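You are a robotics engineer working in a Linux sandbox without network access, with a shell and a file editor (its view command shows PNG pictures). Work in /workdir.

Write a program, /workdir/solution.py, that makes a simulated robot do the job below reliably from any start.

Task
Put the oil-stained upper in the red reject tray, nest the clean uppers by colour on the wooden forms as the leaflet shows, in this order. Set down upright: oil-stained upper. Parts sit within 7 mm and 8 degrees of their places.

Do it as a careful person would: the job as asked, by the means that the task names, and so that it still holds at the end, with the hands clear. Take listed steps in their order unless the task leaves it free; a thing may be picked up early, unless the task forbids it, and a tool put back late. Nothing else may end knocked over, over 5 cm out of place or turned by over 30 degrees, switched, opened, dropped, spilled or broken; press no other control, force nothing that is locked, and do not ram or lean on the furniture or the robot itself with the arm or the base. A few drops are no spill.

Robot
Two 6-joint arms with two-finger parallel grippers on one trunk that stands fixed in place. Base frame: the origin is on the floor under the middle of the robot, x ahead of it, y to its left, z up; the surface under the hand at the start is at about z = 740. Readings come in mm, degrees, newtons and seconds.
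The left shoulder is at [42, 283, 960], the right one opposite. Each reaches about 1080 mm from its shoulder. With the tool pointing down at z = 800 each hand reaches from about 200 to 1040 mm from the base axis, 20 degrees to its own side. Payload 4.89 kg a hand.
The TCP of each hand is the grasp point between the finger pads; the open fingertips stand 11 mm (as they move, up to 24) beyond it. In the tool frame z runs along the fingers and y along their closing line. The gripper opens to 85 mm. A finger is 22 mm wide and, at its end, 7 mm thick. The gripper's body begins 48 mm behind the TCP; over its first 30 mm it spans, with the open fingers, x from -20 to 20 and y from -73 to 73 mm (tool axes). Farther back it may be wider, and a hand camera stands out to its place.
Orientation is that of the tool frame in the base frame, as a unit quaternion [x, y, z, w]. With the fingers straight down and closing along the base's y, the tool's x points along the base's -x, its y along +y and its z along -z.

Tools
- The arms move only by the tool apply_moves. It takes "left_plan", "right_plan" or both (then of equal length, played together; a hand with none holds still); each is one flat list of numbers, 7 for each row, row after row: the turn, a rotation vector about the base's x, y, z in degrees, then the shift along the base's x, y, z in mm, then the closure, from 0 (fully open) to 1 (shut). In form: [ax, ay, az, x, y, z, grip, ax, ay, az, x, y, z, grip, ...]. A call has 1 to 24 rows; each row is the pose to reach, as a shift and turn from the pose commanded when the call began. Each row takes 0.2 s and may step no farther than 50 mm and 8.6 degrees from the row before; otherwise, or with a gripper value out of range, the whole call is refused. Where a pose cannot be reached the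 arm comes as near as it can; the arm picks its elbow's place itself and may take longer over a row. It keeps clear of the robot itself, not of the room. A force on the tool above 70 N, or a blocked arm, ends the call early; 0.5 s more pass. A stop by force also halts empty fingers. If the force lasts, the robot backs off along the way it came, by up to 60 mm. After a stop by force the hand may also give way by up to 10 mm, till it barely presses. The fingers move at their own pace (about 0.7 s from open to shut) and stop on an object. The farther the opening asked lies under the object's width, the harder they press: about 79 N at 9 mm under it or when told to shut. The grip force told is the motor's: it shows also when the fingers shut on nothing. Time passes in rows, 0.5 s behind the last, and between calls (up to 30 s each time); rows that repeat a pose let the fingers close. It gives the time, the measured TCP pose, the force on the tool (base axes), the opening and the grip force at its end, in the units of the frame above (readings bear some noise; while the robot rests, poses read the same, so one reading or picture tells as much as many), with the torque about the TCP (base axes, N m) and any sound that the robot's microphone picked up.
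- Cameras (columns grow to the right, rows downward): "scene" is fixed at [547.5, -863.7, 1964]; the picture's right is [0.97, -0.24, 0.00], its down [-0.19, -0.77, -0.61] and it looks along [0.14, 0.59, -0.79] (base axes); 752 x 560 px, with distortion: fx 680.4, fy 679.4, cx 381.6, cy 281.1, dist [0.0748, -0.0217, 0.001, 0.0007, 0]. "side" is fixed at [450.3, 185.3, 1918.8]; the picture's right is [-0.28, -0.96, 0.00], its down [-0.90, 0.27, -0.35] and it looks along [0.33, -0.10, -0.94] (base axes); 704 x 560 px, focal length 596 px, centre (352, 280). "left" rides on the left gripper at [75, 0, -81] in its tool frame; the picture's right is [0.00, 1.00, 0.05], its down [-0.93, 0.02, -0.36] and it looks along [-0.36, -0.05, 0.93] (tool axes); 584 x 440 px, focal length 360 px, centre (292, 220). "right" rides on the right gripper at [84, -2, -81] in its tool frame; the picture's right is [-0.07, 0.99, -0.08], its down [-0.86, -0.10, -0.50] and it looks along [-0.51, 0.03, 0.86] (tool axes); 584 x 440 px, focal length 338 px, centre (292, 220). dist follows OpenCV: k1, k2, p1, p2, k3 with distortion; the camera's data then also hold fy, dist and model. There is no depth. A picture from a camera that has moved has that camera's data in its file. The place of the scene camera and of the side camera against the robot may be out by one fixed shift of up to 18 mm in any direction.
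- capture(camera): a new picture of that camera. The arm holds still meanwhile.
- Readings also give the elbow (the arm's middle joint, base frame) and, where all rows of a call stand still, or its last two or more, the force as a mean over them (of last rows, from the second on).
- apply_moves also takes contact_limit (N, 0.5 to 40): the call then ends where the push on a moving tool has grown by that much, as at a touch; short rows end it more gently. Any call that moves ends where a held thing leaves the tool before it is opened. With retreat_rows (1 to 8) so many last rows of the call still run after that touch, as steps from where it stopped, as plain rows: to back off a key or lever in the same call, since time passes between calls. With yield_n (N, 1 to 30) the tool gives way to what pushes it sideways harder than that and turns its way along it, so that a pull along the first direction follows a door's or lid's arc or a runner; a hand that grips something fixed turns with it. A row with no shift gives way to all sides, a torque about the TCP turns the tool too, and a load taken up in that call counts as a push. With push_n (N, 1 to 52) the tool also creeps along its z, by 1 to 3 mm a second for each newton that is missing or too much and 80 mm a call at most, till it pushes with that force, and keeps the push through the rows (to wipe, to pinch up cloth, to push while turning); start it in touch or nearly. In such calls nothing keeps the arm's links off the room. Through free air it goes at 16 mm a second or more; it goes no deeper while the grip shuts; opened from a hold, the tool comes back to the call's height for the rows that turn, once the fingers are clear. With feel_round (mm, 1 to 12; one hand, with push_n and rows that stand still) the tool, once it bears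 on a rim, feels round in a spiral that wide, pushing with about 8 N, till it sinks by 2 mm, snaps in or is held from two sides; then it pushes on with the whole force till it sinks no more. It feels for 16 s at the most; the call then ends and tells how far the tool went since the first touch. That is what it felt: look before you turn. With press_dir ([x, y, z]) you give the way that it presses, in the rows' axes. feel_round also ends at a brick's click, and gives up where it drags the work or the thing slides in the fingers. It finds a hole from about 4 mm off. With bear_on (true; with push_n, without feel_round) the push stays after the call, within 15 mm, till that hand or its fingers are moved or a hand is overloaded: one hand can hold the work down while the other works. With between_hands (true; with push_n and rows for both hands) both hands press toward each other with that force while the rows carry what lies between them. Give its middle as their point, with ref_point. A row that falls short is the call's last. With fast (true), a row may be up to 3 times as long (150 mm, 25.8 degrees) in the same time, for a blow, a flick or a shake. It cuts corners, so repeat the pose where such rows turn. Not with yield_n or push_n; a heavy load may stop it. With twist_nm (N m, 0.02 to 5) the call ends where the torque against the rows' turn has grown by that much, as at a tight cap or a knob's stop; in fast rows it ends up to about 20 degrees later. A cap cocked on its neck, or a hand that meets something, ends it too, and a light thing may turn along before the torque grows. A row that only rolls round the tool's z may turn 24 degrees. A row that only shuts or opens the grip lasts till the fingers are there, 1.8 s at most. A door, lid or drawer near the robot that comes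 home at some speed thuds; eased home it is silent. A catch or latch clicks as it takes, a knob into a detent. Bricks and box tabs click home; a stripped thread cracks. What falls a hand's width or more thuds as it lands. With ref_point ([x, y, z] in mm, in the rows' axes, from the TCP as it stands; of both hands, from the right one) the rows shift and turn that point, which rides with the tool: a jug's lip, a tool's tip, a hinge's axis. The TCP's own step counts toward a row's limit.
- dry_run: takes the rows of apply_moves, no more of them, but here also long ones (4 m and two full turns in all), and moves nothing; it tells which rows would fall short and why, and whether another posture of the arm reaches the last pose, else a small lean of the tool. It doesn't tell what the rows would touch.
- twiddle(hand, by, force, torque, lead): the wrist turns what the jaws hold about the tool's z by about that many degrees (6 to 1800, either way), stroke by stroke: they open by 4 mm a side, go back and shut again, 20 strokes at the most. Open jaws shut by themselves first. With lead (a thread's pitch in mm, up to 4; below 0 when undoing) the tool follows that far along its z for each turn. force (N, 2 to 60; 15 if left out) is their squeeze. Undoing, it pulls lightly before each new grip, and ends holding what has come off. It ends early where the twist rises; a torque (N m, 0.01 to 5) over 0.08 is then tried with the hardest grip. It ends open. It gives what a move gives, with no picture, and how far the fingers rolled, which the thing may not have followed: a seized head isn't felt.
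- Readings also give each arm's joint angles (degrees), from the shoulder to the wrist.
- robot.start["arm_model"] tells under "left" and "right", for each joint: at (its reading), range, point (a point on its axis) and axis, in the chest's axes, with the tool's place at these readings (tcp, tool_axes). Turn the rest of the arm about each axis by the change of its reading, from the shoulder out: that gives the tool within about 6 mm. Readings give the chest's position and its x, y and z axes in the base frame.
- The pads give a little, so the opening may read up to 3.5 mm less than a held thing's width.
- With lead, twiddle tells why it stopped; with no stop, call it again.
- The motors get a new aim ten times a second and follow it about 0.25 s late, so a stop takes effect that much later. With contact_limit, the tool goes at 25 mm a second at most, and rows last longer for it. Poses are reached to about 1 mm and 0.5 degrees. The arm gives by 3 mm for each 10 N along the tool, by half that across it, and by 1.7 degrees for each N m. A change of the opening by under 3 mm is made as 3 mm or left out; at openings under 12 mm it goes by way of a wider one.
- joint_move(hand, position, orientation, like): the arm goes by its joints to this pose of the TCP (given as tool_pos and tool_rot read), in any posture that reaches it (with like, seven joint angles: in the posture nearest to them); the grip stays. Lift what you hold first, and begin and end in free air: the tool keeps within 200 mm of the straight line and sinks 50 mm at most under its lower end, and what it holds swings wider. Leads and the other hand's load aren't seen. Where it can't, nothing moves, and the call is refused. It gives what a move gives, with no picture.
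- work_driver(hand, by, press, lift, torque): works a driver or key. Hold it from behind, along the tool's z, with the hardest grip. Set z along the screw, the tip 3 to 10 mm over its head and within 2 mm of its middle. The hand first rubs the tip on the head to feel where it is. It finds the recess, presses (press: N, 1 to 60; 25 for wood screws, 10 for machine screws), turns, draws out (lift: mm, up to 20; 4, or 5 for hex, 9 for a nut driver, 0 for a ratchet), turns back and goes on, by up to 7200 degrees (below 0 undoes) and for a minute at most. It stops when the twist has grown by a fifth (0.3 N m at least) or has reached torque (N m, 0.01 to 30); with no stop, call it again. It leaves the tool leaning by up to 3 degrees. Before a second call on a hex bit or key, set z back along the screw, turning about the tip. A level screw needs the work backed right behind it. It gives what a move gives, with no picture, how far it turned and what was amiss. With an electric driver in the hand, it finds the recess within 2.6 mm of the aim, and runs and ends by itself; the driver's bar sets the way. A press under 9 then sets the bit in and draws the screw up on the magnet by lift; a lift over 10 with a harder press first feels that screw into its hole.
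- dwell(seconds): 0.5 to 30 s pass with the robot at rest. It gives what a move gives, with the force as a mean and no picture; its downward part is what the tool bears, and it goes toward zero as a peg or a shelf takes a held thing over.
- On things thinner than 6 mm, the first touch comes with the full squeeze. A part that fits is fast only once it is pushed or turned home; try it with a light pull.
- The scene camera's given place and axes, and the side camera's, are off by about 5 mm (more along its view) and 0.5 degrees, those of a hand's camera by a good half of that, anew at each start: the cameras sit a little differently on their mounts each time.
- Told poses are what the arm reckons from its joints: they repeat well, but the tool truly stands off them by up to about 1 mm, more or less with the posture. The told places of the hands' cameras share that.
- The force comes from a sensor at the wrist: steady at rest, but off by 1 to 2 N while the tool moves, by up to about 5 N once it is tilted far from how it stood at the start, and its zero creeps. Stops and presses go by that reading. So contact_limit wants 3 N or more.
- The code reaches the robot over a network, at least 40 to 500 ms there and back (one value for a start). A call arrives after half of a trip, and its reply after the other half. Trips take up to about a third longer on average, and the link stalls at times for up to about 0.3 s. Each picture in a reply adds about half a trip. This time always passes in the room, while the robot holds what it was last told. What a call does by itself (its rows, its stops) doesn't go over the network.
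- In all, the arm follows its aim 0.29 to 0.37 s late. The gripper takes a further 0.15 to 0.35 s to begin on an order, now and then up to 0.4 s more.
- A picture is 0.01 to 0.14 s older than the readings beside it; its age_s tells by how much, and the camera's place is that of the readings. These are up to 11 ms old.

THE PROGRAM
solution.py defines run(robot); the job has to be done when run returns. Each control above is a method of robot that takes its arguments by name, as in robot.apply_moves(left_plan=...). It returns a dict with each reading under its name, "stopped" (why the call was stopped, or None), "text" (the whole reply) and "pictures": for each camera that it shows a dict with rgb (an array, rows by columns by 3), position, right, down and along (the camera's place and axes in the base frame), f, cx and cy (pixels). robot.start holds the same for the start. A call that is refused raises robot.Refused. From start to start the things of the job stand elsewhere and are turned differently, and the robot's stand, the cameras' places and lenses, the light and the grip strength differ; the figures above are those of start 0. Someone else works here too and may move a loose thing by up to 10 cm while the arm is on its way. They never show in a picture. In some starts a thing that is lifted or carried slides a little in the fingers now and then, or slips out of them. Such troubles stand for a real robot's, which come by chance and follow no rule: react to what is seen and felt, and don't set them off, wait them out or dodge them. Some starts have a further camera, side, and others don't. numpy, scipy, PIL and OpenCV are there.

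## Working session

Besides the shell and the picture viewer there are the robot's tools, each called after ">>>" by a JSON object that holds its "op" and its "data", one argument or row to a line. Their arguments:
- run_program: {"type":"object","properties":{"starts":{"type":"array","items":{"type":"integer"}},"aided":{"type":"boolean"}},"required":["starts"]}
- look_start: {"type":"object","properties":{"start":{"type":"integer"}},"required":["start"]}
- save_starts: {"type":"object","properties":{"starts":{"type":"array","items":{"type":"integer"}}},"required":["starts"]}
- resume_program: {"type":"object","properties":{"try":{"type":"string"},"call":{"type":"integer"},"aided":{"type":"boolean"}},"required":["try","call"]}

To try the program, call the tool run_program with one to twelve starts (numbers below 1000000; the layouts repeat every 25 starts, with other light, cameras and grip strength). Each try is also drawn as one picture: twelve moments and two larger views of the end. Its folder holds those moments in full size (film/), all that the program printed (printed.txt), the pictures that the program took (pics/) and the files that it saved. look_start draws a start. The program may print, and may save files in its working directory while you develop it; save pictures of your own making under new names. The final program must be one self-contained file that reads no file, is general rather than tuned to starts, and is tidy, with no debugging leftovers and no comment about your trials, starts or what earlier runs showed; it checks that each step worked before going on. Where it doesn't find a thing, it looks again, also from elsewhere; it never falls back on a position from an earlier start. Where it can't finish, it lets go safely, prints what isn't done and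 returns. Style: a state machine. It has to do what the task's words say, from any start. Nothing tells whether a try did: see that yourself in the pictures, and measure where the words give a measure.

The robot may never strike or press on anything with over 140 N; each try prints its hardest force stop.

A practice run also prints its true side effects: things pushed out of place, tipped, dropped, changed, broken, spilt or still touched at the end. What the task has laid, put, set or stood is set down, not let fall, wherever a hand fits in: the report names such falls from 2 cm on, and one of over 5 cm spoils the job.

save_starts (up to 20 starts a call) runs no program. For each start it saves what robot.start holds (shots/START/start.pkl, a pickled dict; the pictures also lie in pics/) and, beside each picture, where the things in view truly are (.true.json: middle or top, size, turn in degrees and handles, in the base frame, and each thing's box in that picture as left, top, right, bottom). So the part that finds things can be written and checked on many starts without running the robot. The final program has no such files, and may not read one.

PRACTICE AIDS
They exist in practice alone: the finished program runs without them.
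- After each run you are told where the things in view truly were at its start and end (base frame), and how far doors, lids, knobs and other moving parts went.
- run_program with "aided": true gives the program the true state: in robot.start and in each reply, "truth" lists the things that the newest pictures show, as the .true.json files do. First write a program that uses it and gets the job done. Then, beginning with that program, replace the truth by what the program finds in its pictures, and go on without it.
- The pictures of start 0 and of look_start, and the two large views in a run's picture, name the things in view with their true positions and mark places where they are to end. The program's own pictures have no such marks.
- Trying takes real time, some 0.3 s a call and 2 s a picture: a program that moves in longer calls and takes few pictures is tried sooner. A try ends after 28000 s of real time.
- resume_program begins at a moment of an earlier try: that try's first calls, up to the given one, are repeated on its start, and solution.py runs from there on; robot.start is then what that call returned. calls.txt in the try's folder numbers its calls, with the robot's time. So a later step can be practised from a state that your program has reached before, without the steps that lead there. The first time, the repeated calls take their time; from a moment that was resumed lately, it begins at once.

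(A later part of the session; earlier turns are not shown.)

```bash
cd /workdir && cat src/d_fit.py src/e_find.py
```

```text
# ------------------------------------------------------------------------------------------------
# Fitting shapes to the edges in pictures
# ------------------------------------------------------------------------------------------------

@dataclass
class Edges:
    """Where the edges in one picture lie against the outline of one thing."""
    gaps: np.ndarray        # pixels from the outline to the edge, outward; NaN where there is none
    by_thing: np.ndarray    # the outline's change with the thing's shift, turn and scale
    by_mount: np.ndarray    # the same with the camera's shift and turn

    def weights(self, reach):
        return np.nan_to_num(1 / (1 + (self.gaps / (0.3 * reach)) ** 2))


def outline(thing, picture, hidden):
    """The visible points of a thing's outline, and the outward directions there in the picture."""
    parts = OUTLINES[thing.kind]
    contours = cv2.findContours(thing.silhouette(picture, parts), cv2.RETR_EXTERNAL, cv2.CHAIN_APPROX_NONE)[0]
    contour = max(contours, key=len, default=np.zeros((0, 1, 2)))[:, 0].astype(float)
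    if len(contour) < 40:
        return np.zeros((0, 3)), np.zeros((0, 2))
    along = ndimage.gaussian_filter1d(contour, 3.0, axis=0, mode="wrap", order=1)
    along /= np.linalg.norm(along, axis=1, keepdims=True) + 1e-9
    step = max(3, len(contour) // 130)
    contour, along = contour[::step], along[::step]
    normals = along[:, ::-1] * (-1, 1)
    visible = picture.sees(contour + 4 * normals, hidden) & picture.sees(contour - 2 * normals, hidden)
    contour, along, normals = contour[visible], along[visible], normals[visible]
    points = thing.place(np.vstack(parts))
    pixels = picture.project(points)
    near = cKDTree(pixels).query(contour, 10)[1]
    offsets = pixels[near] - contour[:, None]
    outward = np.einsum("nkd,nd->nk", offsets, normals) - 0.15 * np.abs(np.einsum("nkd,nd->nk", offsets, along))
    return points[near[np.arange(len(near)), outward.argmax(1)]], normals


def find_edges(thing, picture, hidden, reach):
    """Looks up to reach pixels to both sides of the outline for the step from thing to background."""
    points, normals = outline(thing, picture, hidden)
    if len(points) < 6:
        return None
    pixels = picture.project(points)
    steps = np.arange(-reach - 2, reach + 2.1, 0.5)
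    lines = pixels[:, None] + steps[:, None] * normals[:, None]
    levels = picture.read(picture.colour, lines, outside=np.nan)[..., EDGE_CHANNELS[thing.kind]]
    rises = np.nan_to_num((levels[:, 6:] - levels[:, :-6]) * (levels[:, :-6] < 0.55))
    rises = ndimage.gaussian_filter1d(rises, 1.0, axis=1) * picture.sees(lines[:, 3:-3], hidden)
    steps = steps[3:-3]
    best = (np.minimum(rises, 0.4) + 0.3 * rises - 0.12 * np.abs(steps) / reach).argmax(1)
    best = np.clip(best, 1, len(steps) - 2)
    before, peak, after = (rises[np.arange(len(best)), best + i] for i in (-1, 0, 1))
    gaps = steps[best] + np.clip(0.25 * (after - before) / np.maximum(2 * peak - before - after, 1e-4), -0.5, 0.5)
    gaps[(peak < 0.12) | (np.abs(gaps) > reach)] = np.nan
    slopes = np.stack([((picture.project(points + 0.1 * axis) - pixels) * normals).sum(1) * 10
                       for axis in np.eye(3)], 1)
    arms, camera = points - thing.pose.pos, picture.camera
    by_thing = np.column_stack([slopes, np.radians(np.cross(arms, slopes)), (slopes * arms).sum(1) / thing.scale])
    by_mount = -np.hstack([slopes @ camera.rot, np.radians(np.cross(points - camera.pos, slopes)) @ camera.rot])
    return Edges(gaps, by_thing, by_mount)


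def hidden_by(picture, things):
    mask = picture.silhouette([thing.place(part) for thing in things for part in BODIES[thing.kind]])
    return (grow(mask, 2) | picture.fingers).astype(np.float32)


def nudge(thing, change):
    thing.pose = Pose(thing.pose.pos + change[:3], turn(change[3:6], 1.0) @ thing.pose.rot)
    thing.scale += change[6]


@dataclass
class Match:
    """How well a fitted outline lies on edges: the share that does, of so many points in view."""
    share: float
    points: int


STANDING = (300, 300, 0.01, 0.01, 0.01, 300, 1e-5)
WIDE, NEAR, CLOSE = (16, 16, 12, 8, 8, 5, 3), (8, 8, 5, 3), (4, 3)


def fit(thing, pictures, masks, freedom=STANDING, reaches=WIDE):
    """Moves a thing onto its edges. freedom tells how far its shift, turn and scale may be off."""
    stiffness = np.diag(1 / np.square(np.asarray(freedom, float)))
    moved, found = np.zeros(7), []
    for reach in reaches:
        found = [find_edges(thing, picture, mask, reach) for picture, mask in zip(pictures, masks)]
        found = [edges for edges in found if edges]
        matrix, pull = stiffness + np.diag([0.05] * 6 + [500]), -stiffness @ moved
        for edges in found:
            weighted = 0.25 * edges.by_thing.T * edges.weights(reach)
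            matrix, pull = matrix + weighted @ edges.by_thing, pull + weighted @ np.nan_to_num(edges.gaps)
        change = np.linalg.solve(matrix, pull)
        nudge(thing, change)
        moved += change
    gaps = np.concatenate([np.abs(edges.gaps) for edges in found] + [[]])
    return Match(float(np.mean(gaps < 2.0)) if len(gaps) else 0.0, len(gaps))


def calibrate(things, pictures, mounts):
    """Fits all standing things at once, with the table's height and the cameras' mounts.

    The board and the clean uppers share one size. Returns the table's height.
    """
    count = 14 + 4 * len(things)
    for reach in (8, 6, 4, 3, 3):
        matrix = np.diag([1e-3, 1.0] + [1 / 3.0 ** 2] * 3 + [1 / 0.3 ** 2] * 3 + [1 / 3.0 ** 2] * 3
                         + [1 / 0.3 ** 2] * 3 + [0.01, 0.01, 0.01, 100.0] * len(things))
        pull = np.zeros(count)
        pull[2:14] = -np.diag(matrix)[2:14] * np.concatenate([mounts[hand] for hand in HANDS])
        columns = []
        for index, thing in enumerate(things):
            own = 14 + 4 * index
            shared = thing.kind != "tray" and not thing.stained
            columns.append([own, own + 1, 0, own + 2, 1 if shared else own + 3])
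        for picture in pictures:
            masks = [grow(thing.silhouette(picture), 2) for thing in things]
            cover = np.sum(masks, axis=0) + picture.fingers
            first = 2 + 6 * HANDS.index(picture.hand)
            for thing, mask, own in zip(things, masks, columns):
                edges = mask.any() and find_edges(thing, picture, (cover > mask).astype(np.float32), reach)
                if edges:
                    rows = np.hstack([edges.by_thing[:, [0, 1, 2, 5, 6]], edges.by_mount])
                    weighted, where = 0.1 * rows.T * edges.weights(reach), own + list(range(first, first + 6))
                    matrix[np.ix_(where, where)] += weighted @ rows
                    pull[where] += weighted @ np.nan_to_num(edges.gaps)
        change = np.linalg.solve(matrix, pull)
        for thing, own in zip(things, columns):
            nudge(thing, np.insert(change[own], 3, (0, 0)))
        for index, hand in enumerate(HANDS):
            mounts[hand] += change[2 + 6 * index:8 + 6 * index]
        for picture in pictures:
            picture.update_camera()
    return things[0].pose.pos[2]


# ------------------------------------------------------------------------------------------------
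# Finding things anywhere on the table
# ------------------------------------------------------------------------------------------------

CELL = 6.0
GRID = np.stack(np.meshgrid(np.arange(270, 1320, CELL), np.arange(-900, 840, CELL), indexing="ij"), -1)


def cell_of(points):
    index = np.round((np.asarray(points)[..., :2] - GRID[0, 0]) / CELL).astype(int)
    return tuple(np.moveaxis(np.clip(index, 0, np.array(GRID.shape[:2]) - 1), -1, 0))


def lattice(xs, ys, step=5.0):
    axes = [np.linspace(low, high, 1 + int(round((high - low) / step))) for low, high in (xs, ys)]
    return np.stack(np.meshgrid(*axes), -1).reshape(-1, 2)


def votes(pictures, colours, points):
    """For each point, in how many pictures it is in view and in how many it has one of the colours."""
    views, hits = np.zeros((2,) + points.shape[:-1], np.float32)
    for picture in pictures:
        pixels = picture.project(points)
        seen = picture.sees(pixels)
        views += seen
        hits += seen * picture.read(np.any([picture.layer(name) for name in colours], axis=0), pixels)
    return views, hits


def level(height):
    return np.dstack([GRID, np.full(GRID.shape[:2], height)])


def colour_share(pictures, colours, points):
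    views, hits = votes(pictures, colours, points)
    return hits / np.maximum(views, 1)


def filled(pictures, colours, points):
    """Near 1 where every picture shows one of the colours, so that no view passes through."""
    views, hits = votes(pictures, colours, points)
    return np.where(views > 0, 0.2 ** (views - hits), 0.2).astype(np.float32)


def footprint(pose, xs, ys):
    local = pose.local(level(pose.pos[2]))
    return (local[..., 0] > xs[0]) & (local[..., 0] < xs[1]) & (local[..., 1] > ys[0]) & (local[..., 1] < ys[1])


def template_scores(probes, yaws):
    """The score of a template at every yaw and cell; a probe is a map, points on it and a weight."""
    scores = np.zeros((len(yaws),) + GRID.shape[:2], np.float32)
    for image, points, weight in probes:
        size = int(np.linalg.norm(points, axis=1).max() / CELL) + 1
        for score, yaw in zip(scores, yaws):
            kernel = np.zeros((2 * size + 1,) * 2, np.float32)
            cells = np.round(points @ turn_z(yaw)[:2, :2].T / CELL).astype(int) + size
            np.add.at(kernel, tuple(cells.T), weight / len(points))
            score += cv2.filter2D(image, -1, kernel, borderType=cv2.BORDER_CONSTANT)
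    return scores


def best_pose(probes, yaws, table, least, region=True):
    scores = template_scores(probes, yaws) * region
    yaw, row, column = np.unravel_index(scores.argmax(), scores.shape)
    if DEBUG: print('score', scores.max())
    return Pose.flat(*GRID[row, column], table, yaws[yaw]) if scores.max() > least else None


def find_board(pictures, table):
    dark, warm = (colour_share(pictures, [name], level(table + BOARD_TOP)) for name in ("dark", "warm"))
    pad = lattice((-50, 86), (-104, -12))
    probes = [(dark, pad[np.hypot((pad[:, 0] - 3) / 60, (pad[:, 1] + 59) / 40) > 1], 1.0),
              (dark, lattice((-90, 90), (0, 112)), -0.5),
              (warm, lattice((-92, 92), (0, 114)), 1.0),
              (warm, lattice((-30, 35), (-78, -38)), 0.5),
              (warm + dark, np.vstack([lattice((x, x + 12), (-110, 110)) for x in (-120, 108)]), -0.7)]
    pose = best_pose(probes, np.arange(-180, 180, 4), table, 1.3)
    return pose and Thing("board", pose, NOMINAL_SCALE)


def find_forms(pictures, board):
    """The two forms by colour. Their heels point to the lettered end of the board."""
    ends = [np.insert(lattice((x - 10, x + 10), (-95, -22), 2.0), 2, BOARD_TOP, axis=1) for x in (-74, 74)]
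    letters = [colour_share(pictures, ["table"], board.place(end)).mean() for end in ends]
    toes = 1 if letters[0] > letters[1] else -1
    return {colour: Thing("form", Pose(board.place((toes * SEAT_AHEAD, side, BOARD_TOP)),
                                       turn_z(board.pose.yaw + 90 * (1 - toes))), board.scale)
            for colour, side in PAD_CENTRES.items()}


def find_tray(pictures, table):
    red = colour_share(pictures, ["red"], level(table + TRAY_HEIGHT / 2))
    probes = [(red, lattice((-108, 108), (-66, 66)), 1.0), (red, rectangle(TRAY_HALF + 16, 0)[:, :2], -1.0)]
    pose = best_pose(probes, np.arange(-90, 90, 4), table, 0.5)
    return pose and Thing("tray", pose, 1.0)


def find_leaflet(pictures, table, board):
    """The leaflet's stand behind the board, found by the two rows of dark figures on its sheet."""
    probes = []
    for slope, figures, gaps in ((68, (142, 45, -45, -125, -160), (185, 94, 0, -90, -192)),
                                 (190, (142, 45, -45, -140), (188, 94, 0, -93, -188))):
        x, _, z = slope * LEAFLET_SLOPE
        printed = filled(pictures, ["dark", "warm"], level(table + z))
        probes += [(printed, np.vstack([lattice((x - 6, x + 6), (y - 12, y + 12)) for y in figures]), 1.0),
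                   (printed, np.vstack([lattice((x - 20, x + 20), (y - 3, y + 3)) for y in gaps]), -1.0)]
    yaw = (board.pose.yaw + 90) % 180 - 90
    behind = footprint(Pose(board.pose.pos, turn_z(yaw)), (100, 350), (-200, 200))
    return best_pose(probes, yaw + np.arange(-20, 21, 2), table, 0.5, behind)


def colour_of(pose, scale, pictures):
    vamp = pose.apply(scale * upper_skin(np.arange(16, 60, 6)[:, None], np.arange(-180, 180, 15)))
    return max(("black", "dark"), ("brown", "warm"), key=lambda pair: votes(pictures, pair[1:], vamp)[1].sum())[0]


def upper_candidates(pictures, table, scale, region):
    """Places in the region where something shaped like a standing upper is, each with likely yaws."""
    angles, probes = np.arange(-180, 180, 10), []
    for height in (12, 30, 50, 72):
        image = filled(pictures, ["dark", "warm"], level(table + scale * height))
        ring = scale * upper_skin(height, angles)[:, :2]
        middle = ring.mean(0)
        outward = (ring - middle) / np.linalg.norm(ring - middle, axis=1, keepdims=True)
        probes += [(image, np.vstack([middle + share * (ring - middle) for share in (0.3, 0.6, 0.75, 0.9)]), 0.25),
                   (image, np.vstack([ring + gap * outward for gap in (10, 16, 24)]), -0.2)]
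    yaws = np.arange(-180, 180, 10)
    scores = template_scores(probes, yaws)
    best, found = scores.max(0) * region, []
    while best.max() > 0.3 and len(found) < 20:
        row, column = np.unravel_index(best.argmax(), best.shape)
        if DEBUG: print('cand', GRID[row, column], best.max())
        near = scores[:, max(row - 3, 0):row + 4, max(column - 3, 0):column + 4].max(axis=(1, 2))
        peaks = np.flatnonzero(near == ndimage.maximum_filter1d(near, 7, mode="wrap"))
        found.append([Pose.flat(*GRID[row, column], table, yaws[i]) for i in peaks[np.argsort(-near[peaks])][:3]])
        best[np.linalg.norm(found[-1][0].local(level(table))[..., :2] / (105, 80), axis=-1) < 1] = 0
    return found


def find_uppers(pictures, table, scale, region, others, least_share):
    """The standing uppers in a region of the table that are not among the others."""
    candidates = upper_candidates(pictures, table, scale, region)
    uppers = [Thing(colour_of(poses[0], scale, pictures), poses[0], scale) for poses in candidates]
    for upper, poses in zip(list(uppers), candidates):
        uppers.remove(upper)
        views = [picture for picture in pictures if upper.silhouette(picture).any()]
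        masks = [hidden_by(picture, uppers + others) for picture in views]
        trials = [Thing(upper.kind, pose, scale) for pose in poses]
        matches = [fit(trial, views, masks, STANDING[:2] + (2.0,) + STANDING[3:6] + (0.02,)) for trial in trials]
        match, trial = max(zip(matches, trials), key=lambda pair: pair[0].share)
        if DEBUG: print(upper.kind, trial.pose.pos, round(trial.pose.yaw), [(round(m.share, 2), m.points) for m in matches])
        if match.share > least_share and match.points > 40:
            uppers.append(replace(trial, pose=Pose.flat(*trial.pose.pos[:2], table, trial.pose.yaw), scale=scale))
    return uppers


def stain_share(upper, pictures, others):
    """The share of an upper's plain leather that looks soaked, and the share of it that was in view."""
    heights, angles = np.meshgrid(np.arange(14.0, 45, 2), np.arange(-180.0, 180, 4))
    plain = (heights < 29) | (np.abs(angles) < 45)
    heights, angles = heights[plain], angles[plain]
    skin = upper_skin(heights, angles)
    normals = np.cross(upper_skin(heights, angles + 1) - skin, upper_skin(heights + 1, angles) - skin)
    normals = normals / np.linalg.norm(normals, axis=1, keepdims=True) @ upper.pose.rot.T
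    points, views, soaked = upper.place(skin), np.zeros(len(skin)), np.zeros(len(skin))
    for picture in pictures:
        rays, pixels = picture.camera.pos - points, picture.project(points)
        facing = (rays * normals).sum(1) > 0.3 * np.linalg.norm(rays, axis=1)
        neck = picture.silhouette([upper.place(part) for part in WHOLE_UPPER[7:]])
        nearer = [thing for thing in others
                  if picture.camera.distance(thing.pose) < picture.camera.distance(upper.pose) + 40]
        seen = facing & picture.sees(pixels, np.maximum(hidden_by(picture, nearer), grow(neck, 2)))
        if seen.sum() > 60:
            colours = picture.read(picture.colour, pixels)
            warmth = colours[:, 0] - colours[:, 2]
            views += seen
            soaked += seen & (warmth < 0.45 * np.percentile(warmth[seen], 70)) & (colours[:, 2] < 0.5)
    return np.mean(soaked > 0.6 * views), np.mean(views > 0)
```

```bash
cd /workdir && cat src/f_scene.py src/g_plan.py
```

```text
# ------------------------------------------------------------------------------------------------
# What is known of the work place
# ------------------------------------------------------------------------------------------------

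TABLE_HEIGHT = 740.0    # roughly; the survey measures it
GOOD_MATCH = 0.62
STAINED = 0.05
SURFACES = {kind: np.vstack(parts)[::3] for kind, parts in BODIES.items()}
SURFACES["board"] = np.insert(lattice(*zip(-BOARD_HALF, BOARD_HALF), 10.0), 2, BOARD_TOP, axis=1)


class Scene:
    def __init__(self, table):
        self.table = table
        self.board = self.tray = self.leaflet = None
        self.forms = {}
        self.loose = []                                     # uppers that are not in their places yet
        self.placed = {"tray": [], "black": [], "brown": []}
        self.edge_distance = np.zeros(GRID.shape[:2])       # how far each cell is inside the table's edge
        self.clutter = np.zeros((0, 3))

    def uppers(self):
        return self.loose + [upper for pile in self.placed.values() for upper in pile]

    def things(self, without=()):
        everything = self.uppers() + list(self.forms.values()) + [self.board, self.tray]
        return [thing for thing in everything if thing is not None and thing not in without]

    def goal(self, place):
        """The poses in which the next upper may end in the tray or on a form."""
        if place == "tray":
            return [self.tray.pose @ Pose.flat(0, 0, TRAY_FLOOR, yaw) for yaw in (0, 180)]
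        form = self.forms[place]
        return [form.pose.raised(form.scale * NEST_PITCH * len(self.placed[place]))]

    def covered(self, margin, without=()):
        """The cells within a margin of any known thing."""
        free = np.ones(GRID.shape[:2], bool)
        for thing in self.things(without):
            fill = np.zeros(GRID.shape[:2], np.uint8)
            fill_hull(fill, ((thing.place(SURFACES[thing.kind])[:, :2] - GRID[0, 0]) / CELL)[:, ::-1])
            free &= fill == 0
        return CELL * ndimage.distance_transform_edt(free) <= margin

    def map_table(self, pictures):
        """Finds the table's edges, and any heap of other things beside it."""
        in_front = footprint(self.leaflet, (-2000, LEAFLET_LENGTH * LEAFLET_SLOPE[0]), (-2000, 2000))
        grey = (colour_share(pictures, ["table"], level(self.table)) > 0.3) & in_front
        labels = ndimage.label(ndimage.binary_opening(grey | self.covered(0), iterations=3))[0]
        top = np.zeros(GRID.shape[:2], np.uint8)
        fill_hull(top, np.argwhere(labels == labels[cell_of(self.board.pose.pos)])[:, ::-1])
        self.edge_distance = CELL * ndimage.distance_transform_edt(np.pad(top, 1))[1:-1, 1:-1]
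        heap = (colour_share(pictures, ["warm"], level(self.table + 30)) > 0.6) & (top == 0) & in_front
        depth = CELL * ndimage.distance_transform_edt(ndimage.binary_opening(heap, iterations=4))
        self.clutter = np.column_stack([GRID[depth > 0], self.table + np.minimum(30 + 1.5 * depth[depth > 0], 150)])

    def refit(self, thing, pictures, freedom=STANDING, reaches=WIDE, beside=()):
        """A copy of a thing fitted to the pictures, and how well it matches."""
        others = self.things([thing]) + list(beside)
        trial = replace(thing)
        return trial, fit(trial, pictures, [hidden_by(picture, others) for picture in pictures], freedom, reaches)

    def stain(self, upper, pictures):
        return stain_share(upper, pictures, self.things([upper]))

    def refresh(self, pictures, region):
        """Keeps the loose uppers that are still seen in a region, and adds those that stand there now."""
        for upper in list(self.loose):
            if region[cell_of(upper.pose.pos)]:
                trial, match = self.refit(upper, pictures, STANDING[:6] + (0.02 * upper.stained + 1e-5,), NEAR)
                log('refresh', upper.kind, upper.pose.pos.round(), match)
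                if match.share > GOOD_MATCH and upper.pose.tilt < 1:
                    upper.pose, upper.scale = trial.pose, trial.scale
                elif match.points > 40:
                    self.loose.remove(upper)
        region = region & (self.edge_distance > 0) & ~self.covered(20)
        self.loose += find_uppers(pictures, self.table, self.board.scale, region, self.things(), GOOD_MATCH)


def read_scene(pictures, mounts):
    """The scene as the survey shows it, or None if the board, the tray or the leaflet is not found."""
    scene = Scene(TABLE_HEIGHT)
    scene.board, scene.tray = find_board(pictures, scene.table), find_tray(pictures, scene.table)
    if not scene.board or not scene.tray:
        return None
    grey = votes(pictures, ["table"], level(scene.table))[1] > 0.5
    region = (ndimage.uniform_filter(grey.astype(float), 33) > 0.25) & ~scene.covered(15)
    scene.loose = find_uppers(pictures, scene.table, NOMINAL_SCALE, region, scene.things(), 0.45)
    if len(scene.loose) < 3:
        return None
    scene.table = calibrate(scene.loose + [scene.tray], pictures, mounts)
    rough = scene.board.pose
    fits = []
    for offset in (0, -9, 9):
        scene.board = Thing("board", Pose.flat(*rough.apply((offset, 0, 0))[:2], scene.table, rough.yaw),
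                            scene.loose[0].scale)
        fits.append(scene.refit(scene.board, pictures))
    scene.board, match = max(fits, key=lambda pair: pair[1].share)
    scene.leaflet = find_leaflet(pictures, scene.table, scene.board)
    log('board', match, [round(m.share, 2) for _, m in fits])
    if match.share < GOOD_MATCH or not scene.leaflet:
        return None
    scene.forms = find_forms(pictures, scene.board)
    scene.map_table(pictures)
    stains = {upper: scene.stain(upper, pictures)[0] for upper in scene.loose if upper.kind == "brown"}
    log('stains', np.round(sorted(stains.values()), 2))
    for upper, share in stains.items():
        upper.stained = share > STAINED and share == max(stains.values())
    scene.refresh(pictures, np.ones(GRID.shape[:2], bool))
    scene.table = calibrate([scene.board, scene.tray] + scene.loose, pictures, mounts)
    scene.forms = find_forms(pictures, scene.board)
    return scene


class Obstacles:
    """The table, the wall behind the leaflet and the things, less those that are being handled."""

    def __init__(self, scene, without=()):
        self.table, self.leaflet = scene.table, scene.leaflet
        sheet = lattice((0, LEAFLET_LENGTH), (-LEAFLET_HALF_WIDTH, LEAFLET_HALF_WIDTH), 10.0)
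        sheet = sheet[:, :1] * LEAFLET_SLOPE + sheet[:, 1:] * (0, 1, 0)
        sides = [sheet[np.abs(sheet[:, 1]) == LEAFLET_HALF_WIDTH] * (1, 1, share) for share in (0.2, 0.4, 0.6, 0.8)]
        points = [thing.place(SURFACES[thing.kind]) for thing in scene.things(without)]
        self.tree = cKDTree(np.vstack(points + [scene.clutter, self.leaflet.apply(np.vstack([sheet] + sides))]))

    def gap(self, centres, radii):
        """The least room around a set of balls, up to 30 mm."""
        wall = LEAFLET_LENGTH * LEAFLET_SLOPE[0] - 15 - self.leaflet.local(centres)[:, 0]
        things = self.tree.query(centres, distance_upper_bound=np.max(radii) + 30)[0]
        return min(30.0, (np.min([wall, things, centres[:, 2] - self.table], axis=0) - radii).min())


# ------------------------------------------------------------------------------------------------
# Choosing grasps and ways
# ------------------------------------------------------------------------------------------------

# The open hand with its camera as balls in the tool frame: x, y, z and radius.
HAND_BALLS = np.array([(0, side * y, z, radius) for side in (-1, 1) for y, z, radius in (
    (45, 4, 12), (49, -16, 14), (55, -38, 20), (51, -62, 23))] + [
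    (0, 0, -72, 30), (0, 0, -105, 45), (0, 0, -150, 42), (0, 0, -195, 45), (82, 0, -88, 31), (55, 0, -120, 22)], float)
ARM_RADII = np.array([55, 48, 48, 48, 62, 62, 62], float)
LOAD_POINTS = upper_skin(np.array([0, 30, 60, 84])[:, None], np.arange(-180, 180, 20)).reshape(-1, 3)
GRASP_HEIGHT = 72.0
APPROACH = 55.0         # how far above its grasp the open hand takes its last look
HOVER = 18.0            # room under a held upper before it is lowered
ROW_SHIFT, ROW_TURN = 42.0, 7.5
COMFORT_RADIUS = 600.0


@dataclass(frozen=True, eq=False)
class Grasp:
    """A hold on the neck from outside, with the tool's pose in the frame of an upper of nominal size."""
    tool: Pose
    cost: float

    def on(self, pose, scale):
        return pose @ Pose(self.tool.pos * scale, self.tool.rot)


def neck_grasps():
    grasps = []
    for facing in (0, 180):
        for skew in (0, -15, 15, -30, 30):
            for lean, short in [(lean, 0) for lean in (-55, -45, -30, -15, 0, 15, 30, 45, 55)] + [
                    (lean, short) for lean in (-60, -50, 50, 60) for short in (8, 15)]:
                rot = tool_rot(facing + skew, lean)
                cost = (lean / 30) ** 2 + (skew / 22) ** 2 + short / 2 + 0.7 * (facing == 0) + max(lean, 0) / 40
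                grasps.append(Grasp(Pose(NECK + GRASP_HEIGHT * UP - short * rot[:, 2], rot), cost))
    return sorted(grasps, key=lambda grasp: grasp.cost)


GRASPS = neck_grasps()


def arm_gap(hand, tool, obstacles):
    """The joints for a tool pose and the room around arm and hand there; None if out of reach."""
    joints = solve_joints(hand, tool)
    if joints is None:
        return None, 0.0
    elbow, *wrist = arm_chain(hand, joints)[1]
    centres = [tool.apply(HAND_BALLS[:, :3]), np.linspace(elbow, wrist[0], 5), wrist[1:]]
    return joints, obstacles.gap(np.vstack(centres), np.append(HAND_BALLS[:, 3], ARM_RADII))


def stance_cost(hand, tool, rise, obstacles):
    """How awkward it is to work at a tool pose and rise from it; infinite if it cannot be done."""
    joints, gap = arm_gap(hand, tool, obstacles)
    above = None if joints is None or gap < 4 else solve_joints(hand, tool.raised(rise))
    if above is None:
        return np.inf
    slack = np.minimum(np.minimum(joints, above) - JOINT_LOW, JOINT_HIGH - np.maximum(joints, above))
    return ((30 - gap) / 13) ** 2 + (np.maximum(0, 1 - slack / (10, 10, 22, 15, 15, 10)) ** 2).sum() * 4


def heading(tool):
    return np.degrees(np.arctan2(-tool.rot[0, 1], tool.rot[1, 1]))


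def blend(start, end, swing, share):
    """A pose on the way from start to end, while the tool swings by that angle about the vertical."""
    pose = start.toward(Pose(end.pos, turn_z(-swing) @ end.rot), share)
    return Pose(pose.pos, turn_z(share * swing) @ pose.rot)


def rows_between(start, end, swing=0.0):
    twist = np.hypot(swing, angle_between(start.rot, turn_z(-swing) @ end.rot))
    count = int(np.ceil(max(start.distance(end) / ROW_SHIFT, twist / ROW_TURN, 1)))
    return [blend(start, end, swing, (i + 1) / count) for i in range(count)]


def candidate_ways(hand, start, end, height):
    """Ways that rise to a height and cross there, directly or by a stop at a comfortable reach."""
    over_start, over_end = (pose.raised(max(height - pose.pos[2], 0)) for pose in (start, end))
    rise = rows_between(start, over_start) if height > start.pos[2] + 1 else []
    sink = rows_between(over_end, end) if height > end.pos[2] + 1 else []
    shortest = wrap(heading(end) - heading(start))
    outward = ((start.pos + end.pos) / 2 - shoulder(hand)) * (1, 1, 0)
    stop = shoulder(hand) * (1, 1, 0) + outward * COMFORT_RADIUS / np.linalg.norm(outward) + height * UP
    for swing in (shortest, shortest - 360 * np.sign(shortest)):
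        yield rise + rows_between(over_start, over_end, swing) + sink
        before, after = Pose(stop, start.rot), Pose(stop, end.rot)
        between = Pose(stop, blend(start, end, swing, 0.5).rot)
        yield rise + rows_between(over_start, between, swing / 2) + rows_between(between, over_end, swing / 2) + sink
        yield rise + rows_between(over_start, before) + rows_between(before, after, swing) + rows_between(
            after, over_end) + sink


def way_is_free(hand, start, rows, obstacles, load):
    """Whether the arm can follow the rows; only what rises or sinks at the ends may pass close to things."""
    joints = [solve_joints(hand, pose) for pose in rows]
    if any(angles is None for angles in joints):
        return False
    first = solve_joints(hand, start, slack=6.0)
    if np.abs(np.diff(joints if first is None else [first] + joints, axis=0)).max(initial=0) > 45:
        return False
    for before, pose in zip([start] + rows, rows):
        if np.hypot(*(pose.pos - before.pos)[:2]) < 1 and angle_between(before.rot, pose.rot) < 1:
            continue
        for tool in (before.toward(pose, 0.5), pose):
            near_end = min(tool.distance(start), tool.distance(rows[-1])) < 30
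            if obstacles and arm_gap(hand, tool, obstacles)[1] < (3 if near_end else 14):
                return False
            if load and obstacles.gap((tool @ load.pose).apply(LOAD_POINTS * load.scale), 0.0) < 14:
                return False
    return True


def find_way(hand, start, end, obstacles, load=None):
    """Rows from start to end that keep the arm and a load, posed in the tool frame, off the obstacles."""
    lowest = max(start.pos[2], end.pos[2])
    for height in lowest + np.array([0, 30, 60, 90, 130, 180]):
        ways = sorted(candidate_ways(hand, start, end, height), key=len)
        for rows in ways:
            if way_is_free(hand, start, rows, obstacles, load):
                return rows
    return None


@dataclass
class Transfer:
    """One upper taken with one hand and set down at a pose: in a place, or on the table if that is None."""
    upper: Thing
    hand: str
    grasp: Grasp
    target: Pose
    place: str = None


def entry_depth(place, scale):
    """How far an upper has to be lowered from clear above into a place."""
    return {None: 0.0, "tray": TRAY_HEIGHT}.get(place, (UPPER_HEIGHT - NEST_PITCH) * scale) + HOVER


class Planner:
    """Finds the easiest way to bring one of some uppers to a place, by a stop on the table if need be."""

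    def __init__(self, scene, uppers, place):
        self.scene, self.uppers, self.place = scene, uppers, place
        self.obstacles = {upper: Obstacles(scene, [upper]) for upper in uppers}
        self.scale = uppers[0].scale
        self.picks = {upper: self.stances(upper.pose, 130.0, self.obstacles[upper]) for upper in uppers}

    def stances(self, pose, rise, obstacles, choices=None):
        choices = choices or [(hand, grasp) for hand in HANDS for grasp in GRASPS]
        costs = {(hand, grasp): stance_cost(hand, grasp.on(pose, self.scale), rise, obstacles)
                 for hand, grasp in choices}
        return {choice: cost + choice[1].cost / 2 for choice, cost in costs.items() if np.isfinite(cost)}

    def can_carry(self, transfer):
        start, end = (transfer.grasp.on(pose, self.scale) for pose in (transfer.upper.pose, transfer.target))
        load = replace(transfer.upper, pose=start.inverse() @ transfer.upper.pose)
        return find_way(transfer.hand, start.raised(HOVER), end.raised(entry_depth(transfer.place, self.scale)),
                        self.obstacles[transfer.upper], load) is not None

    def deliveries(self, upper):
        """For every goal pose, the hands and grasps that could put an upper there, and their costs."""
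        obstacles = Obstacles(self.scene, [upper] + self.scene.placed[self.place])
        rise = entry_depth(self.place, self.scale) + 10
        return [(goal, self.stances(goal, rise, obstacles)) for goal in self.scene.goal(self.place)]

    def direct(self, deliveries):
        for upper in self.uppers:
            for goal, stances in deliveries[upper]:
                for choice in stances.keys() & self.picks[upper].keys():
                    cost = stances[choice] + self.picks[upper][choice] + upper.pose.distance(goal) / 400
                    yield cost, Transfer(upper, *choice, goal, self.place)

    def free_spots(self, upper):
        free = (self.scene.edge_distance > 105) & ~self.scene.covered(100, [upper])
        free &= footprint(self.scene.leaflet, (-2000, -160), (-2000, 2000))
        return GRID[::8, ::8][free[::8, ::8]]

    def by_the_table(self, upper, deliveries):
        picks, obstacles = self.picks[upper], self.obstacles[upper]
        spots = self.free_spots(upper)
        for goal, stances in deliveries:
            detours = sum(np.linalg.norm(spots - pose.pos[:2], axis=1) for pose in (upper.pose, goal))
            first, second = (spread_choices(costs) for costs in (picks, stances))
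            for spot, detour in list(zip(spots[np.argsort(detours)], np.sort(detours)))[:RELAY_SPOTS]:
                for yaw in goal.yaw + np.arange(0, 360, 45):
                    stop = Pose.flat(*spot, self.scene.table, yaw)
                    onward = second and self.stances(stop, 130.0, obstacles, second)
                    there = onward and first and self.stances(stop, 60.0, obstacles, first)
                    for choice, cost in (there or {}).items():
                        later = min(onward[other] + stances[other] for other in onward)
                        yield RELAY_COST + picks[choice] + cost + later + detour / 400, Transfer(upper, *choice, stop)

    def best(self, options):
        for cost, transfer in sorted(options, key=lambda option: option[0])[:60]:
            if self.can_carry(transfer):
                return cost, transfer
        return np.inf, None

    def plan(self):
        deliveries = {upper: self.deliveries(upper) for upper in self.uppers}
        cost, transfer = self.best(self.direct(deliveries))
        if cost > AWKWARD:
            upper = min(self.uppers, key=lambda upper: min(self.picks[upper].values(), default=np.inf))
            relay_cost, relay = self.best(self.by_the_table(upper, deliveries[upper]))
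            if relay_cost < cost:
                cost, transfer = relay_cost, relay
        if DEBUG: self.cost = cost
        return transfer


RELAY_SPOTS, RELAY_COST, AWKWARD = 30, 6.0, 9.0


def spread_choices(costs, each=4):
    """The cheapest few choices for each hand."""
    ranked = sorted(costs, key=costs.get)
    return [choice for hand in HANDS for choice in [choice for choice in ranked if choice[0] == hand][:each]]
```

```bash
cd /workdir && cat src/h_arms.py e6.py rec.py dv.py tr.py t9.py t10.py mont.py
```

```text
# ------------------------------------------------------------------------------------------------
# Moving the arms
# ------------------------------------------------------------------------------------------------

class Arms:
    def __init__(self, robot):
        self.robot, self.reading = robot, robot.start
        self.closure = dict.fromkeys(HANDS, 0.0)
        self.mounts = {hand: np.zeros(6) for hand in HANDS}

    def tool(self, hand):
        return Pose(np.array(self.reading[f"{hand}_tool_pos"], float),
                    Rotation.from_quat(self.reading[f"{hand}_tool_rot"]).as_matrix())

    def opening(self, hand):
        return self.reading[f"{hand}_grip_width"]

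    def look(self, hand):
        data = self.robot.capture(camera=hand)["pictures"][hand]
        return Picture(data, hand, self.tool(hand), self.opening(hand), self.mounts[hand])

    def play(self, hand, poses, **guards):
        """Sends one call's rows; tells whether they ran to their end."""
        base = self.tool(hand)
        rows = [[*Rotation.from_matrix(pose.rot @ base.rot.T).as_rotvec(degrees=True), *(pose.pos - base.pos),
                 self.closure[hand]] for pose in poses]
        self.reading = self.robot.apply_moves(**{f"{hand}_plan": np.ravel(rows).tolist()}, **guards)
        return not self.reading["stopped"]

    def follow(self, hand, poses, **guards):
        """Moves through the poses; tells whether the hand got to the last one."""
        for first in range(0, len(poses), 22):
            chunk = poses[first:first + 22]
            if not self.play(hand, rows_between(self.tool(hand), chunk[0]) + chunk[1:], **guards):
                return False
            tool = self.tool(hand)
            if tool.distance(chunk[-1]) > 5 or angle_between(tool.rot, chunk[-1].rot) > 3:
                return False
        return True

    def go(self, hand, pose, **guards):
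        return self.follow(hand, rows_between(self.tool(hand), pose), **guards)

    def grip(self, hand, closure):
        self.closure[hand] = closure
        self.play(hand, [self.tool(hand)] * 3)


SURVEY = [(440,560,1160,10,0),(640,600,1150,0,5),(780,480,1150,0,18),(620,220,1150,60,5),(660,420,1130,-75,0),(740,130,1100,-15,15),(460,170,1160,-10,0)]
def run(robot):
    a=Arms(robot)
    park={h:Pose(np.array([400,640*SIDE[h],1120.]),tool_rot(0)) for h in HANDS}
    for h in HANDS: log(a.go(h,park[h]))
    for h in HANDS:
        for x,y,z,yaw,lean in SURVEY:
            log(a.go(h,Pose(np.array([x,y*SIDE[h],z]),tool_rot(yaw*SIDE[h],lean))));a.look(h)
        log(a.go(h,park[h]))


# ---- development only: records every call ----
import pickle as _pickle, time as _time, traceback as _tb
DEBUG = False
def log(*a):
    with open('log.txt', 'a') as f: print(*a, file=f)
class _Rec:
    def __init__(s, robot):
        s.r = robot; s.start = robot.start; s.calls = [('start', {}, s._strip(robot.start))]
    @staticmethod
    def _strip(r):
        r = dict(r); r['pictures'] = {k: {a: b for a, b in v.items() if a != 'rgb'} for k, v in r.get('pictures', {}).items()}; return r
    def __getattr__(s, name):
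        def call(**kw):
            r = getattr(s.r, name)(**kw); s.calls.append((name, kw, s._strip(r)))
            if r.get('stopped'): log('   #%d stopped:' % (len(s.calls) - 1), r['stopped'][:110])
            return r
        return call
_run = run
def run(robot):
    global REC
    REC = _Rec(robot)
    try: _run(REC)
    except BaseException: log(_tb.format_exc()); raise
    finally: _pickle.dump(REC.calls, open('calls.pkl', 'wb'))
import glob,pickle,numpy as np,cv2,json
from mont import mont
DEBUG=False
for f in sorted(glob.glob('/workdir/src/*.py')): exec(compile(open(f).read(),f,'exec'),globals())
import tr
def load(n,run='012'):
    P=pickle.load(open(f'runs/{run}_start{n}/pics.pkl','rb'));mounts={h:np.zeros(6) for h in HANDS};out=[]
    for p in P:
        h=p['cam']
        if h in HANDS:
            r=p['read'];out.append(Picture(p['pic'],h,Pose(np.array(r[h+'_tool_pos']),Rotation.from_quat(r[h+'_tool_rot']).as_matrix()),r[h+'_grip_width'],mounts[h]));out[-1].rgb=p['pic']['rgb'];out[-1].tag=p['tag'];out[-1].truth=p['truth']
    return out
SETS=[100,101,102,103,104,105,106,107,108,109,110,121]
def true_things(T):
    out=[]
    for t in T:
        if 'upper' in t['name']:
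            out.append(Thing('black' if 'black' in t['name'] else 'brown',Pose.flat(*t['centre'][:2],t['foot_top_z'][0],t['yaw']),t['size'][0]/149,'oil' in t['name']))
    return out
def draw(p,things,rgb=None):
    im=np.array(p.rgb if rgb is None else rgb).copy()
    for t in things:
        for parts,col in((BODIES[t.kind],(0,200,255)),(OUTLINES.get(t.kind),(255,0,255) if t.stained else (0,255,0))):
            cv2.drawContours(im,cv2.findContours(t.silhouette(p,parts),cv2.RETR_EXTERNAL,cv2.CHAIN_APPROX_NONE)[0],-1,col,1)
    return im
np.set_printoptions(linewidth=200,suppress=True,precision=2)
def loadcal(n):
    c=pickle.load(open('/tmp/cal.pkl','rb'))[n];P=load(n)
    for p in P:p.mount[:]=c['M'][p.hand];p.update_camera()
    return P,c['z'],[Thing(k,Pose.flat(*p,y),s,st) for k,p,y,s,st in c['U']],Pose.flat(*c['b'][0],c['b'][1])
import os
from PIL import Image
def log(*a):
    if VERB: print('  ',*a)
VERB=False
def calls(d): return pickle.load(open(f'{d}/calls.pkl','rb'))
def pngs(d): return sorted((f for f in glob.glob(f'{d}/pics/*.png') if int(os.path.basename(f).split('_')[0])>0),key=lambda f:int(os.path.basename(f).split('_')[0]))
def load2(d,mounts=None):
    mounts=mounts or {h:np.zeros(6) for h in HANDS};out=[];F=pngs(d)
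    for i,(name,kw,r) in enumerate(calls(d)):
        if 'left_tool_pos' in r: rd=r
        if name=='capture' and kw['camera'] in HANDS:
            h=kw['camera'];data=dict(r['pictures'][h]);data['rgb']=np.array(Image.open(F[len(out)]).convert('RGB'))
            p=Picture(data,h,Pose(np.array(rd[h+'_tool_pos']),Rotation.from_quat(rd[h+'_tool_rot']).as_matrix()),rd[h+'_grip_width'],mounts[h]);p.rgb=data['rgb'];p.n=i;out.append(p)
    return out,mounts
NEW=[111,112,113,114,115,116,117,118,119,120,122,123]
def anyload(n):
    if n in NEW:return load2(f'runs/013_start{n}')
    P=load(n);return P,{'left':P[0].mount,'right':P[5].mount}
import json,glob,pickle
def truth(n):
    T={}
    for f in glob.glob(f'shots/{n}/pics/*.true.json'):
        for t in json.load(open(f))['things']:
            T[(t['name'],tuple(t.get('centre',t.get('top',[]))))]=t
    return list(T.values())
def start(n): return pickle.load(open(f'shots/{n}/start.pkl','rb'))
if __name__=='__main__':
  N={'oil-stained upper':'OIL','red reject tray':'TRAY','small brown upper':'b','small black upper':'k'}
  others=[]
  for n in range(25):
    s=start(n);T=truth(n)
    print(n,len(s['pictures']),s['left_tool_pos'],s['right_tool_pos'],len(T), sorted({(N.get(t['name']),tuple(t['size'])) for t in T if t['name'] in N and 'tray' not in t['name'] and 'black' not in t['name']}), [t['foot_top_z'] for t in T if 'oil' in t['name']])
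    print('   ',' '.join(f"{N[t['name']]}({t.get('centre',t.get('top'))[0]:.0f},{t.get('centre',t.get('top'))[1]:.0f},{t.get('yaw',999):.0f})" for t in T if t['name'] in N))
    others+=[(n,t) for t in T if t['name'] not in N]
  for o in others[:12]: print(o)
import dv
from dv import *
import time,sys
dv.VERB=len(sys.argv)>2
os.makedirs('/tmp/sc',exist_ok=True)
for n in eval(sys.argv[1]):
    P,M=anyload(n);t0=time.time();S=read_scene(P,M)
    T=true_things(tr.truth(n%25));U=S.loose;E=[]
    for u in T:
        v=min(U,key=lambda v:v.pose.distance(u.pose));e=np.hypot(*(v.pose.pos-u.pose.pos)[:2]);a=wrap(v.pose.yaw-u.pose.yaw)
        E.append('%s%s%.1f/%.0f'%('' if v.kind==u.kind else 'KIND','' if v.stained==u.stained else 'STAIN',e,a))
    tt=[x for x in tr.truth(n%25) if 'tray' in x['name']][0]
    print(n,'%.0fs'%(time.time()-t0),len(U),'dz %.1f'%(S.table-T[0].pose.pos[2]),' '.join(E),'| tray',(S.tray.pose.pos-tt['top'])[:2].round(1),'leaf',S.leaflet.local(S.board.pose.pos)[:2].round(),round(S.leaflet.yaw-S.board.pose.yaw),len(S.clutter))
    pickle.dump(S,open(f'/tmp/sc/{n%25}.pkl','wb'))
import dv
from dv import *
import time,sys
dv.DEBUG=True
def topview(S):
    im=np.zeros(GRID.shape[:2]+(3,),np.uint8);im[S.edge_distance>0]=120;im[S.edge_distance>105]=160;im[S.covered(0)]=(200,100,0);im[cell_of(S.clutter)]=(255,0,0)
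    im[footprint(S.leaflet,(0,142),(-195,195))]=255
    return im[::-1,::-1]
if sys.argv[1]=='map':
    mont([topview(pickle.load(open(f'/tmp/sc/{n}.pkl','rb'))) for n in range(24)],'/tmp/a.png',6,1,range(24));sys.exit()
for n in eval(sys.argv[1]):
    S=pickle.load(open(f'/tmp/sc/{n}.pkl','rb'));out=[];t0=time.time()
    for place in ['tray']+['black','brown']*4+['brown']:
        for leg in range(4):
            U=[u for u in S.loose if (u.stained if place=='tray' else u.kind==place and not u.stained)]
            p=Planner(S,U,place);t=p.plan()
            if t is None: out.append('FAIL'+place+str([u.pose.pos[:2].round() for u in U]));break
            g=t.grasp.tool;h=round(heading(g));lean=round(np.degrees(np.arcsin((turn_z(-h)@g.rot[:,2])[0])))
            out.append('%s%s%d/%d:%.0f'%('' if t.place else '*',t.hand[0],h,lean,p.cost));t.upper.pose=t.target
            if t.place:S.loose.remove(t.upper);S.placed[place].append(t.upper);break
    print(n,'%.0fs'%(time.time()-t0),' '.join(out),flush=True)
import sys
from PIL import Image, ImageDraw
def mont(files,out,cols=2,scale=1.0,labels=None):
    ims=[Image.open(f).convert('RGB') if isinstance(f,str) else Image.fromarray(f) for f in files]
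    w=int(max(i.width for i in ims)*scale);h=int(max(i.height for i in ims)*scale)
    rows=(len(ims)+cols-1)//cols
    M=Image.new('RGB',(w*cols,h*rows))
    for k,i in enumerate(ims):
        i=i.resize((int(i.width*scale),int(i.height*scale)),Image.LANCZOS)
        if labels: ImageDraw.Draw(i).text((3,3),str(labels[k]),fill=(255,255,0))
        M.paste(i,((k%cols)*w,(k//cols)*h))
    M.save(out)
if __name__=='__main__':
    mont(sys.argv[4:],sys.argv[1],int(sys.argv[2]),float(sys.argv[3]),sys.argv[4:])
```

```bash
cd /workdir; du -sh runs/* | head -50; ls runs/013_start111 runs/013_start111/* runs/012_start100 runs/011_start25 | head -80; ls /tmp/sc; ls shots/0 shots/0/pics; cat e4.py; cat devlib.py
```

```text
6.3M	runs/003_start0
32M	runs/004_start0
4.0M	runs/005_start0
31M	runs/006_start0
21M	runs/007_start0
21M	runs/008_start0
17M	runs/010_start0
17M	runs/010_start25
17M	runs/011_start0
17M	runs/011_start25
9.9M	runs/012_start100
9.9M	runs/012_start101
9.9M	runs/012_start102
9.8M	runs/012_start103
9.8M	runs/012_start104
9.9M	runs/012_start105
9.8M	runs/012_start106
9.8M	runs/012_start107
9.8M	runs/012_start108
9.8M	runs/012_start109
9.8M	runs/012_start110
9.8M	runs/012_start121
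1.4M	runs/013_start111
1.4M	runs/013_start112
1.4M	runs/013_start113
1.3M	runs/013_start114
1.4M	runs/013_start115
1.4M	runs/013_start116
1.4M	runs/013_start117
1.4M	runs/013_start118
1.4M	runs/013_start119
1.4M	runs/013_start120
1.5M	runs/013_start122
1.5M	runs/013_start123
runs/013_start111/calls.pkl
runs/013_start111/calls.txt
runs/013_start111/film.png
runs/013_start111/log.txt
runs/013_start111/printed.txt
runs/013_start111/solution.py

runs/011_start25:
calls.txt
film.png
log.txt
pics.pkl
printed.txt
solution.py

runs/012_start100:
calls.txt
film.png
log.txt
pics.pkl
printed.txt
solution.py

runs/013_start111:
calls.pkl
calls.txt
film.png
log.txt
printed.txt
solution.py
0.pkl
1.pkl
10.pkl
11.pkl
12.pkl
13.pkl
14.pkl
15.pkl
16.pkl
17.pkl
18.pkl
19.pkl
2.pkl
20.pkl
21.pkl
22.pkl
23.pkl
3.pkl
4.pkl
5.pkl
6.pkl
7.pkl
8.pkl
9.pkl
shots/0:
pics
start.pkl

shots/0/pics:
000_left.json
000_left.png
000_left.true.json
000_right.json
000_right.png
000_right.true.json
000_scene.json
000_scene.png
000_scene.true.json
000_side.json
000_side.png
000_side.true.json
def run(robot):
    a=A(robot);h='left'
    Rz=lambda d:Rot.from_euler('z',d,degrees=True)
    def stack(tag,fp):
        r=a.cap('side',tag);T=[t for t in r['truth'] if 'upper' in t['name']]
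        r=a.cap(h,tag);T+=[t for t in r['truth'] if 'upper' in t['name']]
        T={tuple(t['centre']):t for t in T if np.hypot(*(np.array(t['centre'][:2])-fp[:2]))<60}
        log('   ',tag,' | '.join('%s y%d t%.1f'%(np.round(Rz(-15.45).apply(np.array(c)-[839.5,43.7,800])).astype(int),t['yaw'],np.degrees((t['foot_top_z'][1]-t['foot_top_z'][0]-97.3)/149)) for c,t in sorted(T.items(),key=lambda x:x[0][2])))
    def move(x,y,yaw,k,tilt,dl,force,err=(0,0,0),pitch=0):
        G=down(dl,tilt,dl);g=np.array([-35.7,-1,78])
        p=np.array([x,y,740])+Rz(yaw).apply(g);R=Rz(yaw)*G
        fy=15.45+err[2];fp=np.array([839.5,43.7,752])+Rz(15.45).apply([-31+err[0],57+err[1],0]);fp[2]=752+78+12*k;FR=Rz(fy)*Rot.from_euler('y',-pitch,degrees=True)*G
        p0,R0=a.cmd[h];yy=(yaw+dl+180)%360-180
        a.go(h,(p0+[*p[:2],990])/2,down(yy/2))
        a.go(h,[*p[:2],880],R)
        t=min([t for t in a.cap(h,'pre')['truth'] if 'upper' in t['name']],key=lambda t:np.hypot(t['centre'][0]-x,t['centre'][1]-y))
        if np.hypot(t['centre'][0]-x,t['centre'][1]-y)>3:
            log('  moved',x,y,yaw,t['centre'],t['yaw']);x,y=t['centre'][:2];yaw=t['yaw'];p=np.array([x,y,740])+Rz(yaw).apply(g);R=Rz(yaw)*G;a.go(h,[*p[:2],880],R)
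        a.go(h,p,R);a.go(h,p,R,g=.62)
        a.go(h,[*p[:2],960],R)
        a.go(h,[680,(p[1]+fp[1])/2,990],Rz((yy-dl+fy)/2)*G)
        a.go(h,[*fp[:2],fp[2]+100],FR)
        a.go(h,[*fp[:2],fp[2]+20],FR)
        r=a.go(h,[*fp[:2],fp[2]-25],FR,contact_limit=force);log('  k',k,'contact z',round(r[h+'_tool_pos'][2]-fp[2],1),r[h+'_contact_force']);
        if PUSH:
            p,R=a.cmd[h];r=a.go(h,p,R,hold=12,push_n=PUSH,press_dir=[0,0,-1]);a.cmd[h]=pose(r,h);log('  push',round(r[h+'_tool_pos'][2]-fp[2],1),r[h+'_contact_force'])
        p,R=a.cmd[h];a.go(h,p,R,g=0)
        a.go(h,p+[-10,0,80],R)
        a.go(h,[650,p[1],990],down(0));stack('after  ',fp)
    a.go('right',[500,-550,1050],down(0))
    for k,(x,y,yaw,tilt,dl) in enumerate([(627,151,103,0,0),(623,-96,-127,0,0),(616,321,-176,0,20),(613,489,74,0,0),(896,443,7,20,0)]):
        move(x,y,yaw,k,tilt,dl,FORCE,ERR,PITCH)
    robot.dwell(seconds=30);stack('later  ',np.array([800,90]))
    a.save()
import numpy as np, time, pickle
from scipy.spatial.transform import Rotation as Rot
def log(*a):
    with open('log.txt','a') as f: print(*a,file=f)
def pose(r,h): return np.array(r[h+'_tool_pos']),Rot.from_quat(r[h+'_tool_rot'])
def down(yaw,tilt=0,az=0):
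    R0=Rot.from_euler('z',yaw,degrees=True)*Rot.from_quat([0,1,0,0])
    a=np.radians(az)
    return Rot.from_rotvec(np.radians(tilt)*np.array([np.sin(a),-np.cos(a),0]))*R0
def ik(h,p,R):
    R=R.as_matrix() if isinstance(R,Rot) else R
    m=np.array([1,-1.,1]) if h=='left' else np.ones(3)
    z=R[:,2]*m;x=R[:,0]*m;W=np.array(p)*m-242*z-[60,-420,960]
    r=np.hypot(W[0],W[1]);q1=np.arctan2(W[1],W[0])-np.arcsin(134/r)
    u=np.array([np.cos(q1),np.sin(q1),0]);n=np.array([-u[1],u[0],0])
    q6=np.arccos(z@n);phi=np.arctan2(-z@u,-z[2]);d=u*np.cos(phi)-np.array([0,0,np.sin(phi)])
    a=W@u-100*np.cos(phi);b=W[2]+100*np.sin(phi)
    c=(a*a+b*b-425**2-392**2)/(2*425*392)
    if c>0.9993:return None
    q4=np.arccos(c);q2=np.arctan2(a,b)-np.arctan2(392*np.sin(q4),425+392*np.cos(q4))
    q7=np.arctan2(np.cross(-d,x)@z,-d@x)
    return np.degrees([q1,q2,0,q4,q2+q4-phi,q6,q7])
class A:
    def __init__(s,robot):
        s.r=robot;s.cmd={h:pose(robot.start,h) for h in('left','right')};s.g={'left':0,'right':0};s.last=robot.start;s.pics=[]
    def go(s,h,p,R,g=None,step=45,hold=0,**kw):
        p0,R0=s.cmd[h];p=np.array(p,float)
        if g is not None:s.g[h]=g
        rv=(R*R0.inv()).as_rotvec(degrees=True)
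        n=int(max(1,np.ceil(np.linalg.norm(p-p0)/step),np.ceil(np.linalg.norm(rv)/8)))
        rows=[]
        for i in list(range(1,n+1))+[n]*hold: rows+= list(rv*i/n)+list((p-p0)*i/n)+[s.g[h]]
        r=s.r.apply_moves(**{h+'_plan':[float(x) for x in rows]},**kw)
        s.cmd[h]=(p,R);s.last=r
        q,Q=pose(r,h)
        s.cmd[h]=(q,Q) if (r['stopped'] or np.linalg.norm(q-p)>3) else ((p+q)/2,R)
        log(h,'go',np.round(p,1),'err',np.round(q-p,1),round(np.degrees((Q*R.inv()).magnitude()),2),r['stopped'],'F',r[h+'_contact_force'],r[h+'_torque'],'w',r[h+'_grip_width'],r[h+'_finger_force'],'t',r['time_s'])
        return r
    def cap(s,h,tag=None):
        r=s.r.capture(camera=h);s.pics.append(dict(tag=tag,cam=h,pic=r['pictures'][h],truth=r.get('truth'),read={k:v for k,v in s.last.items() if k not in('pictures','truth')}))
        return r
    def save(s): pickle.dump(s.pics,open('pics.pkl','wb'))
```

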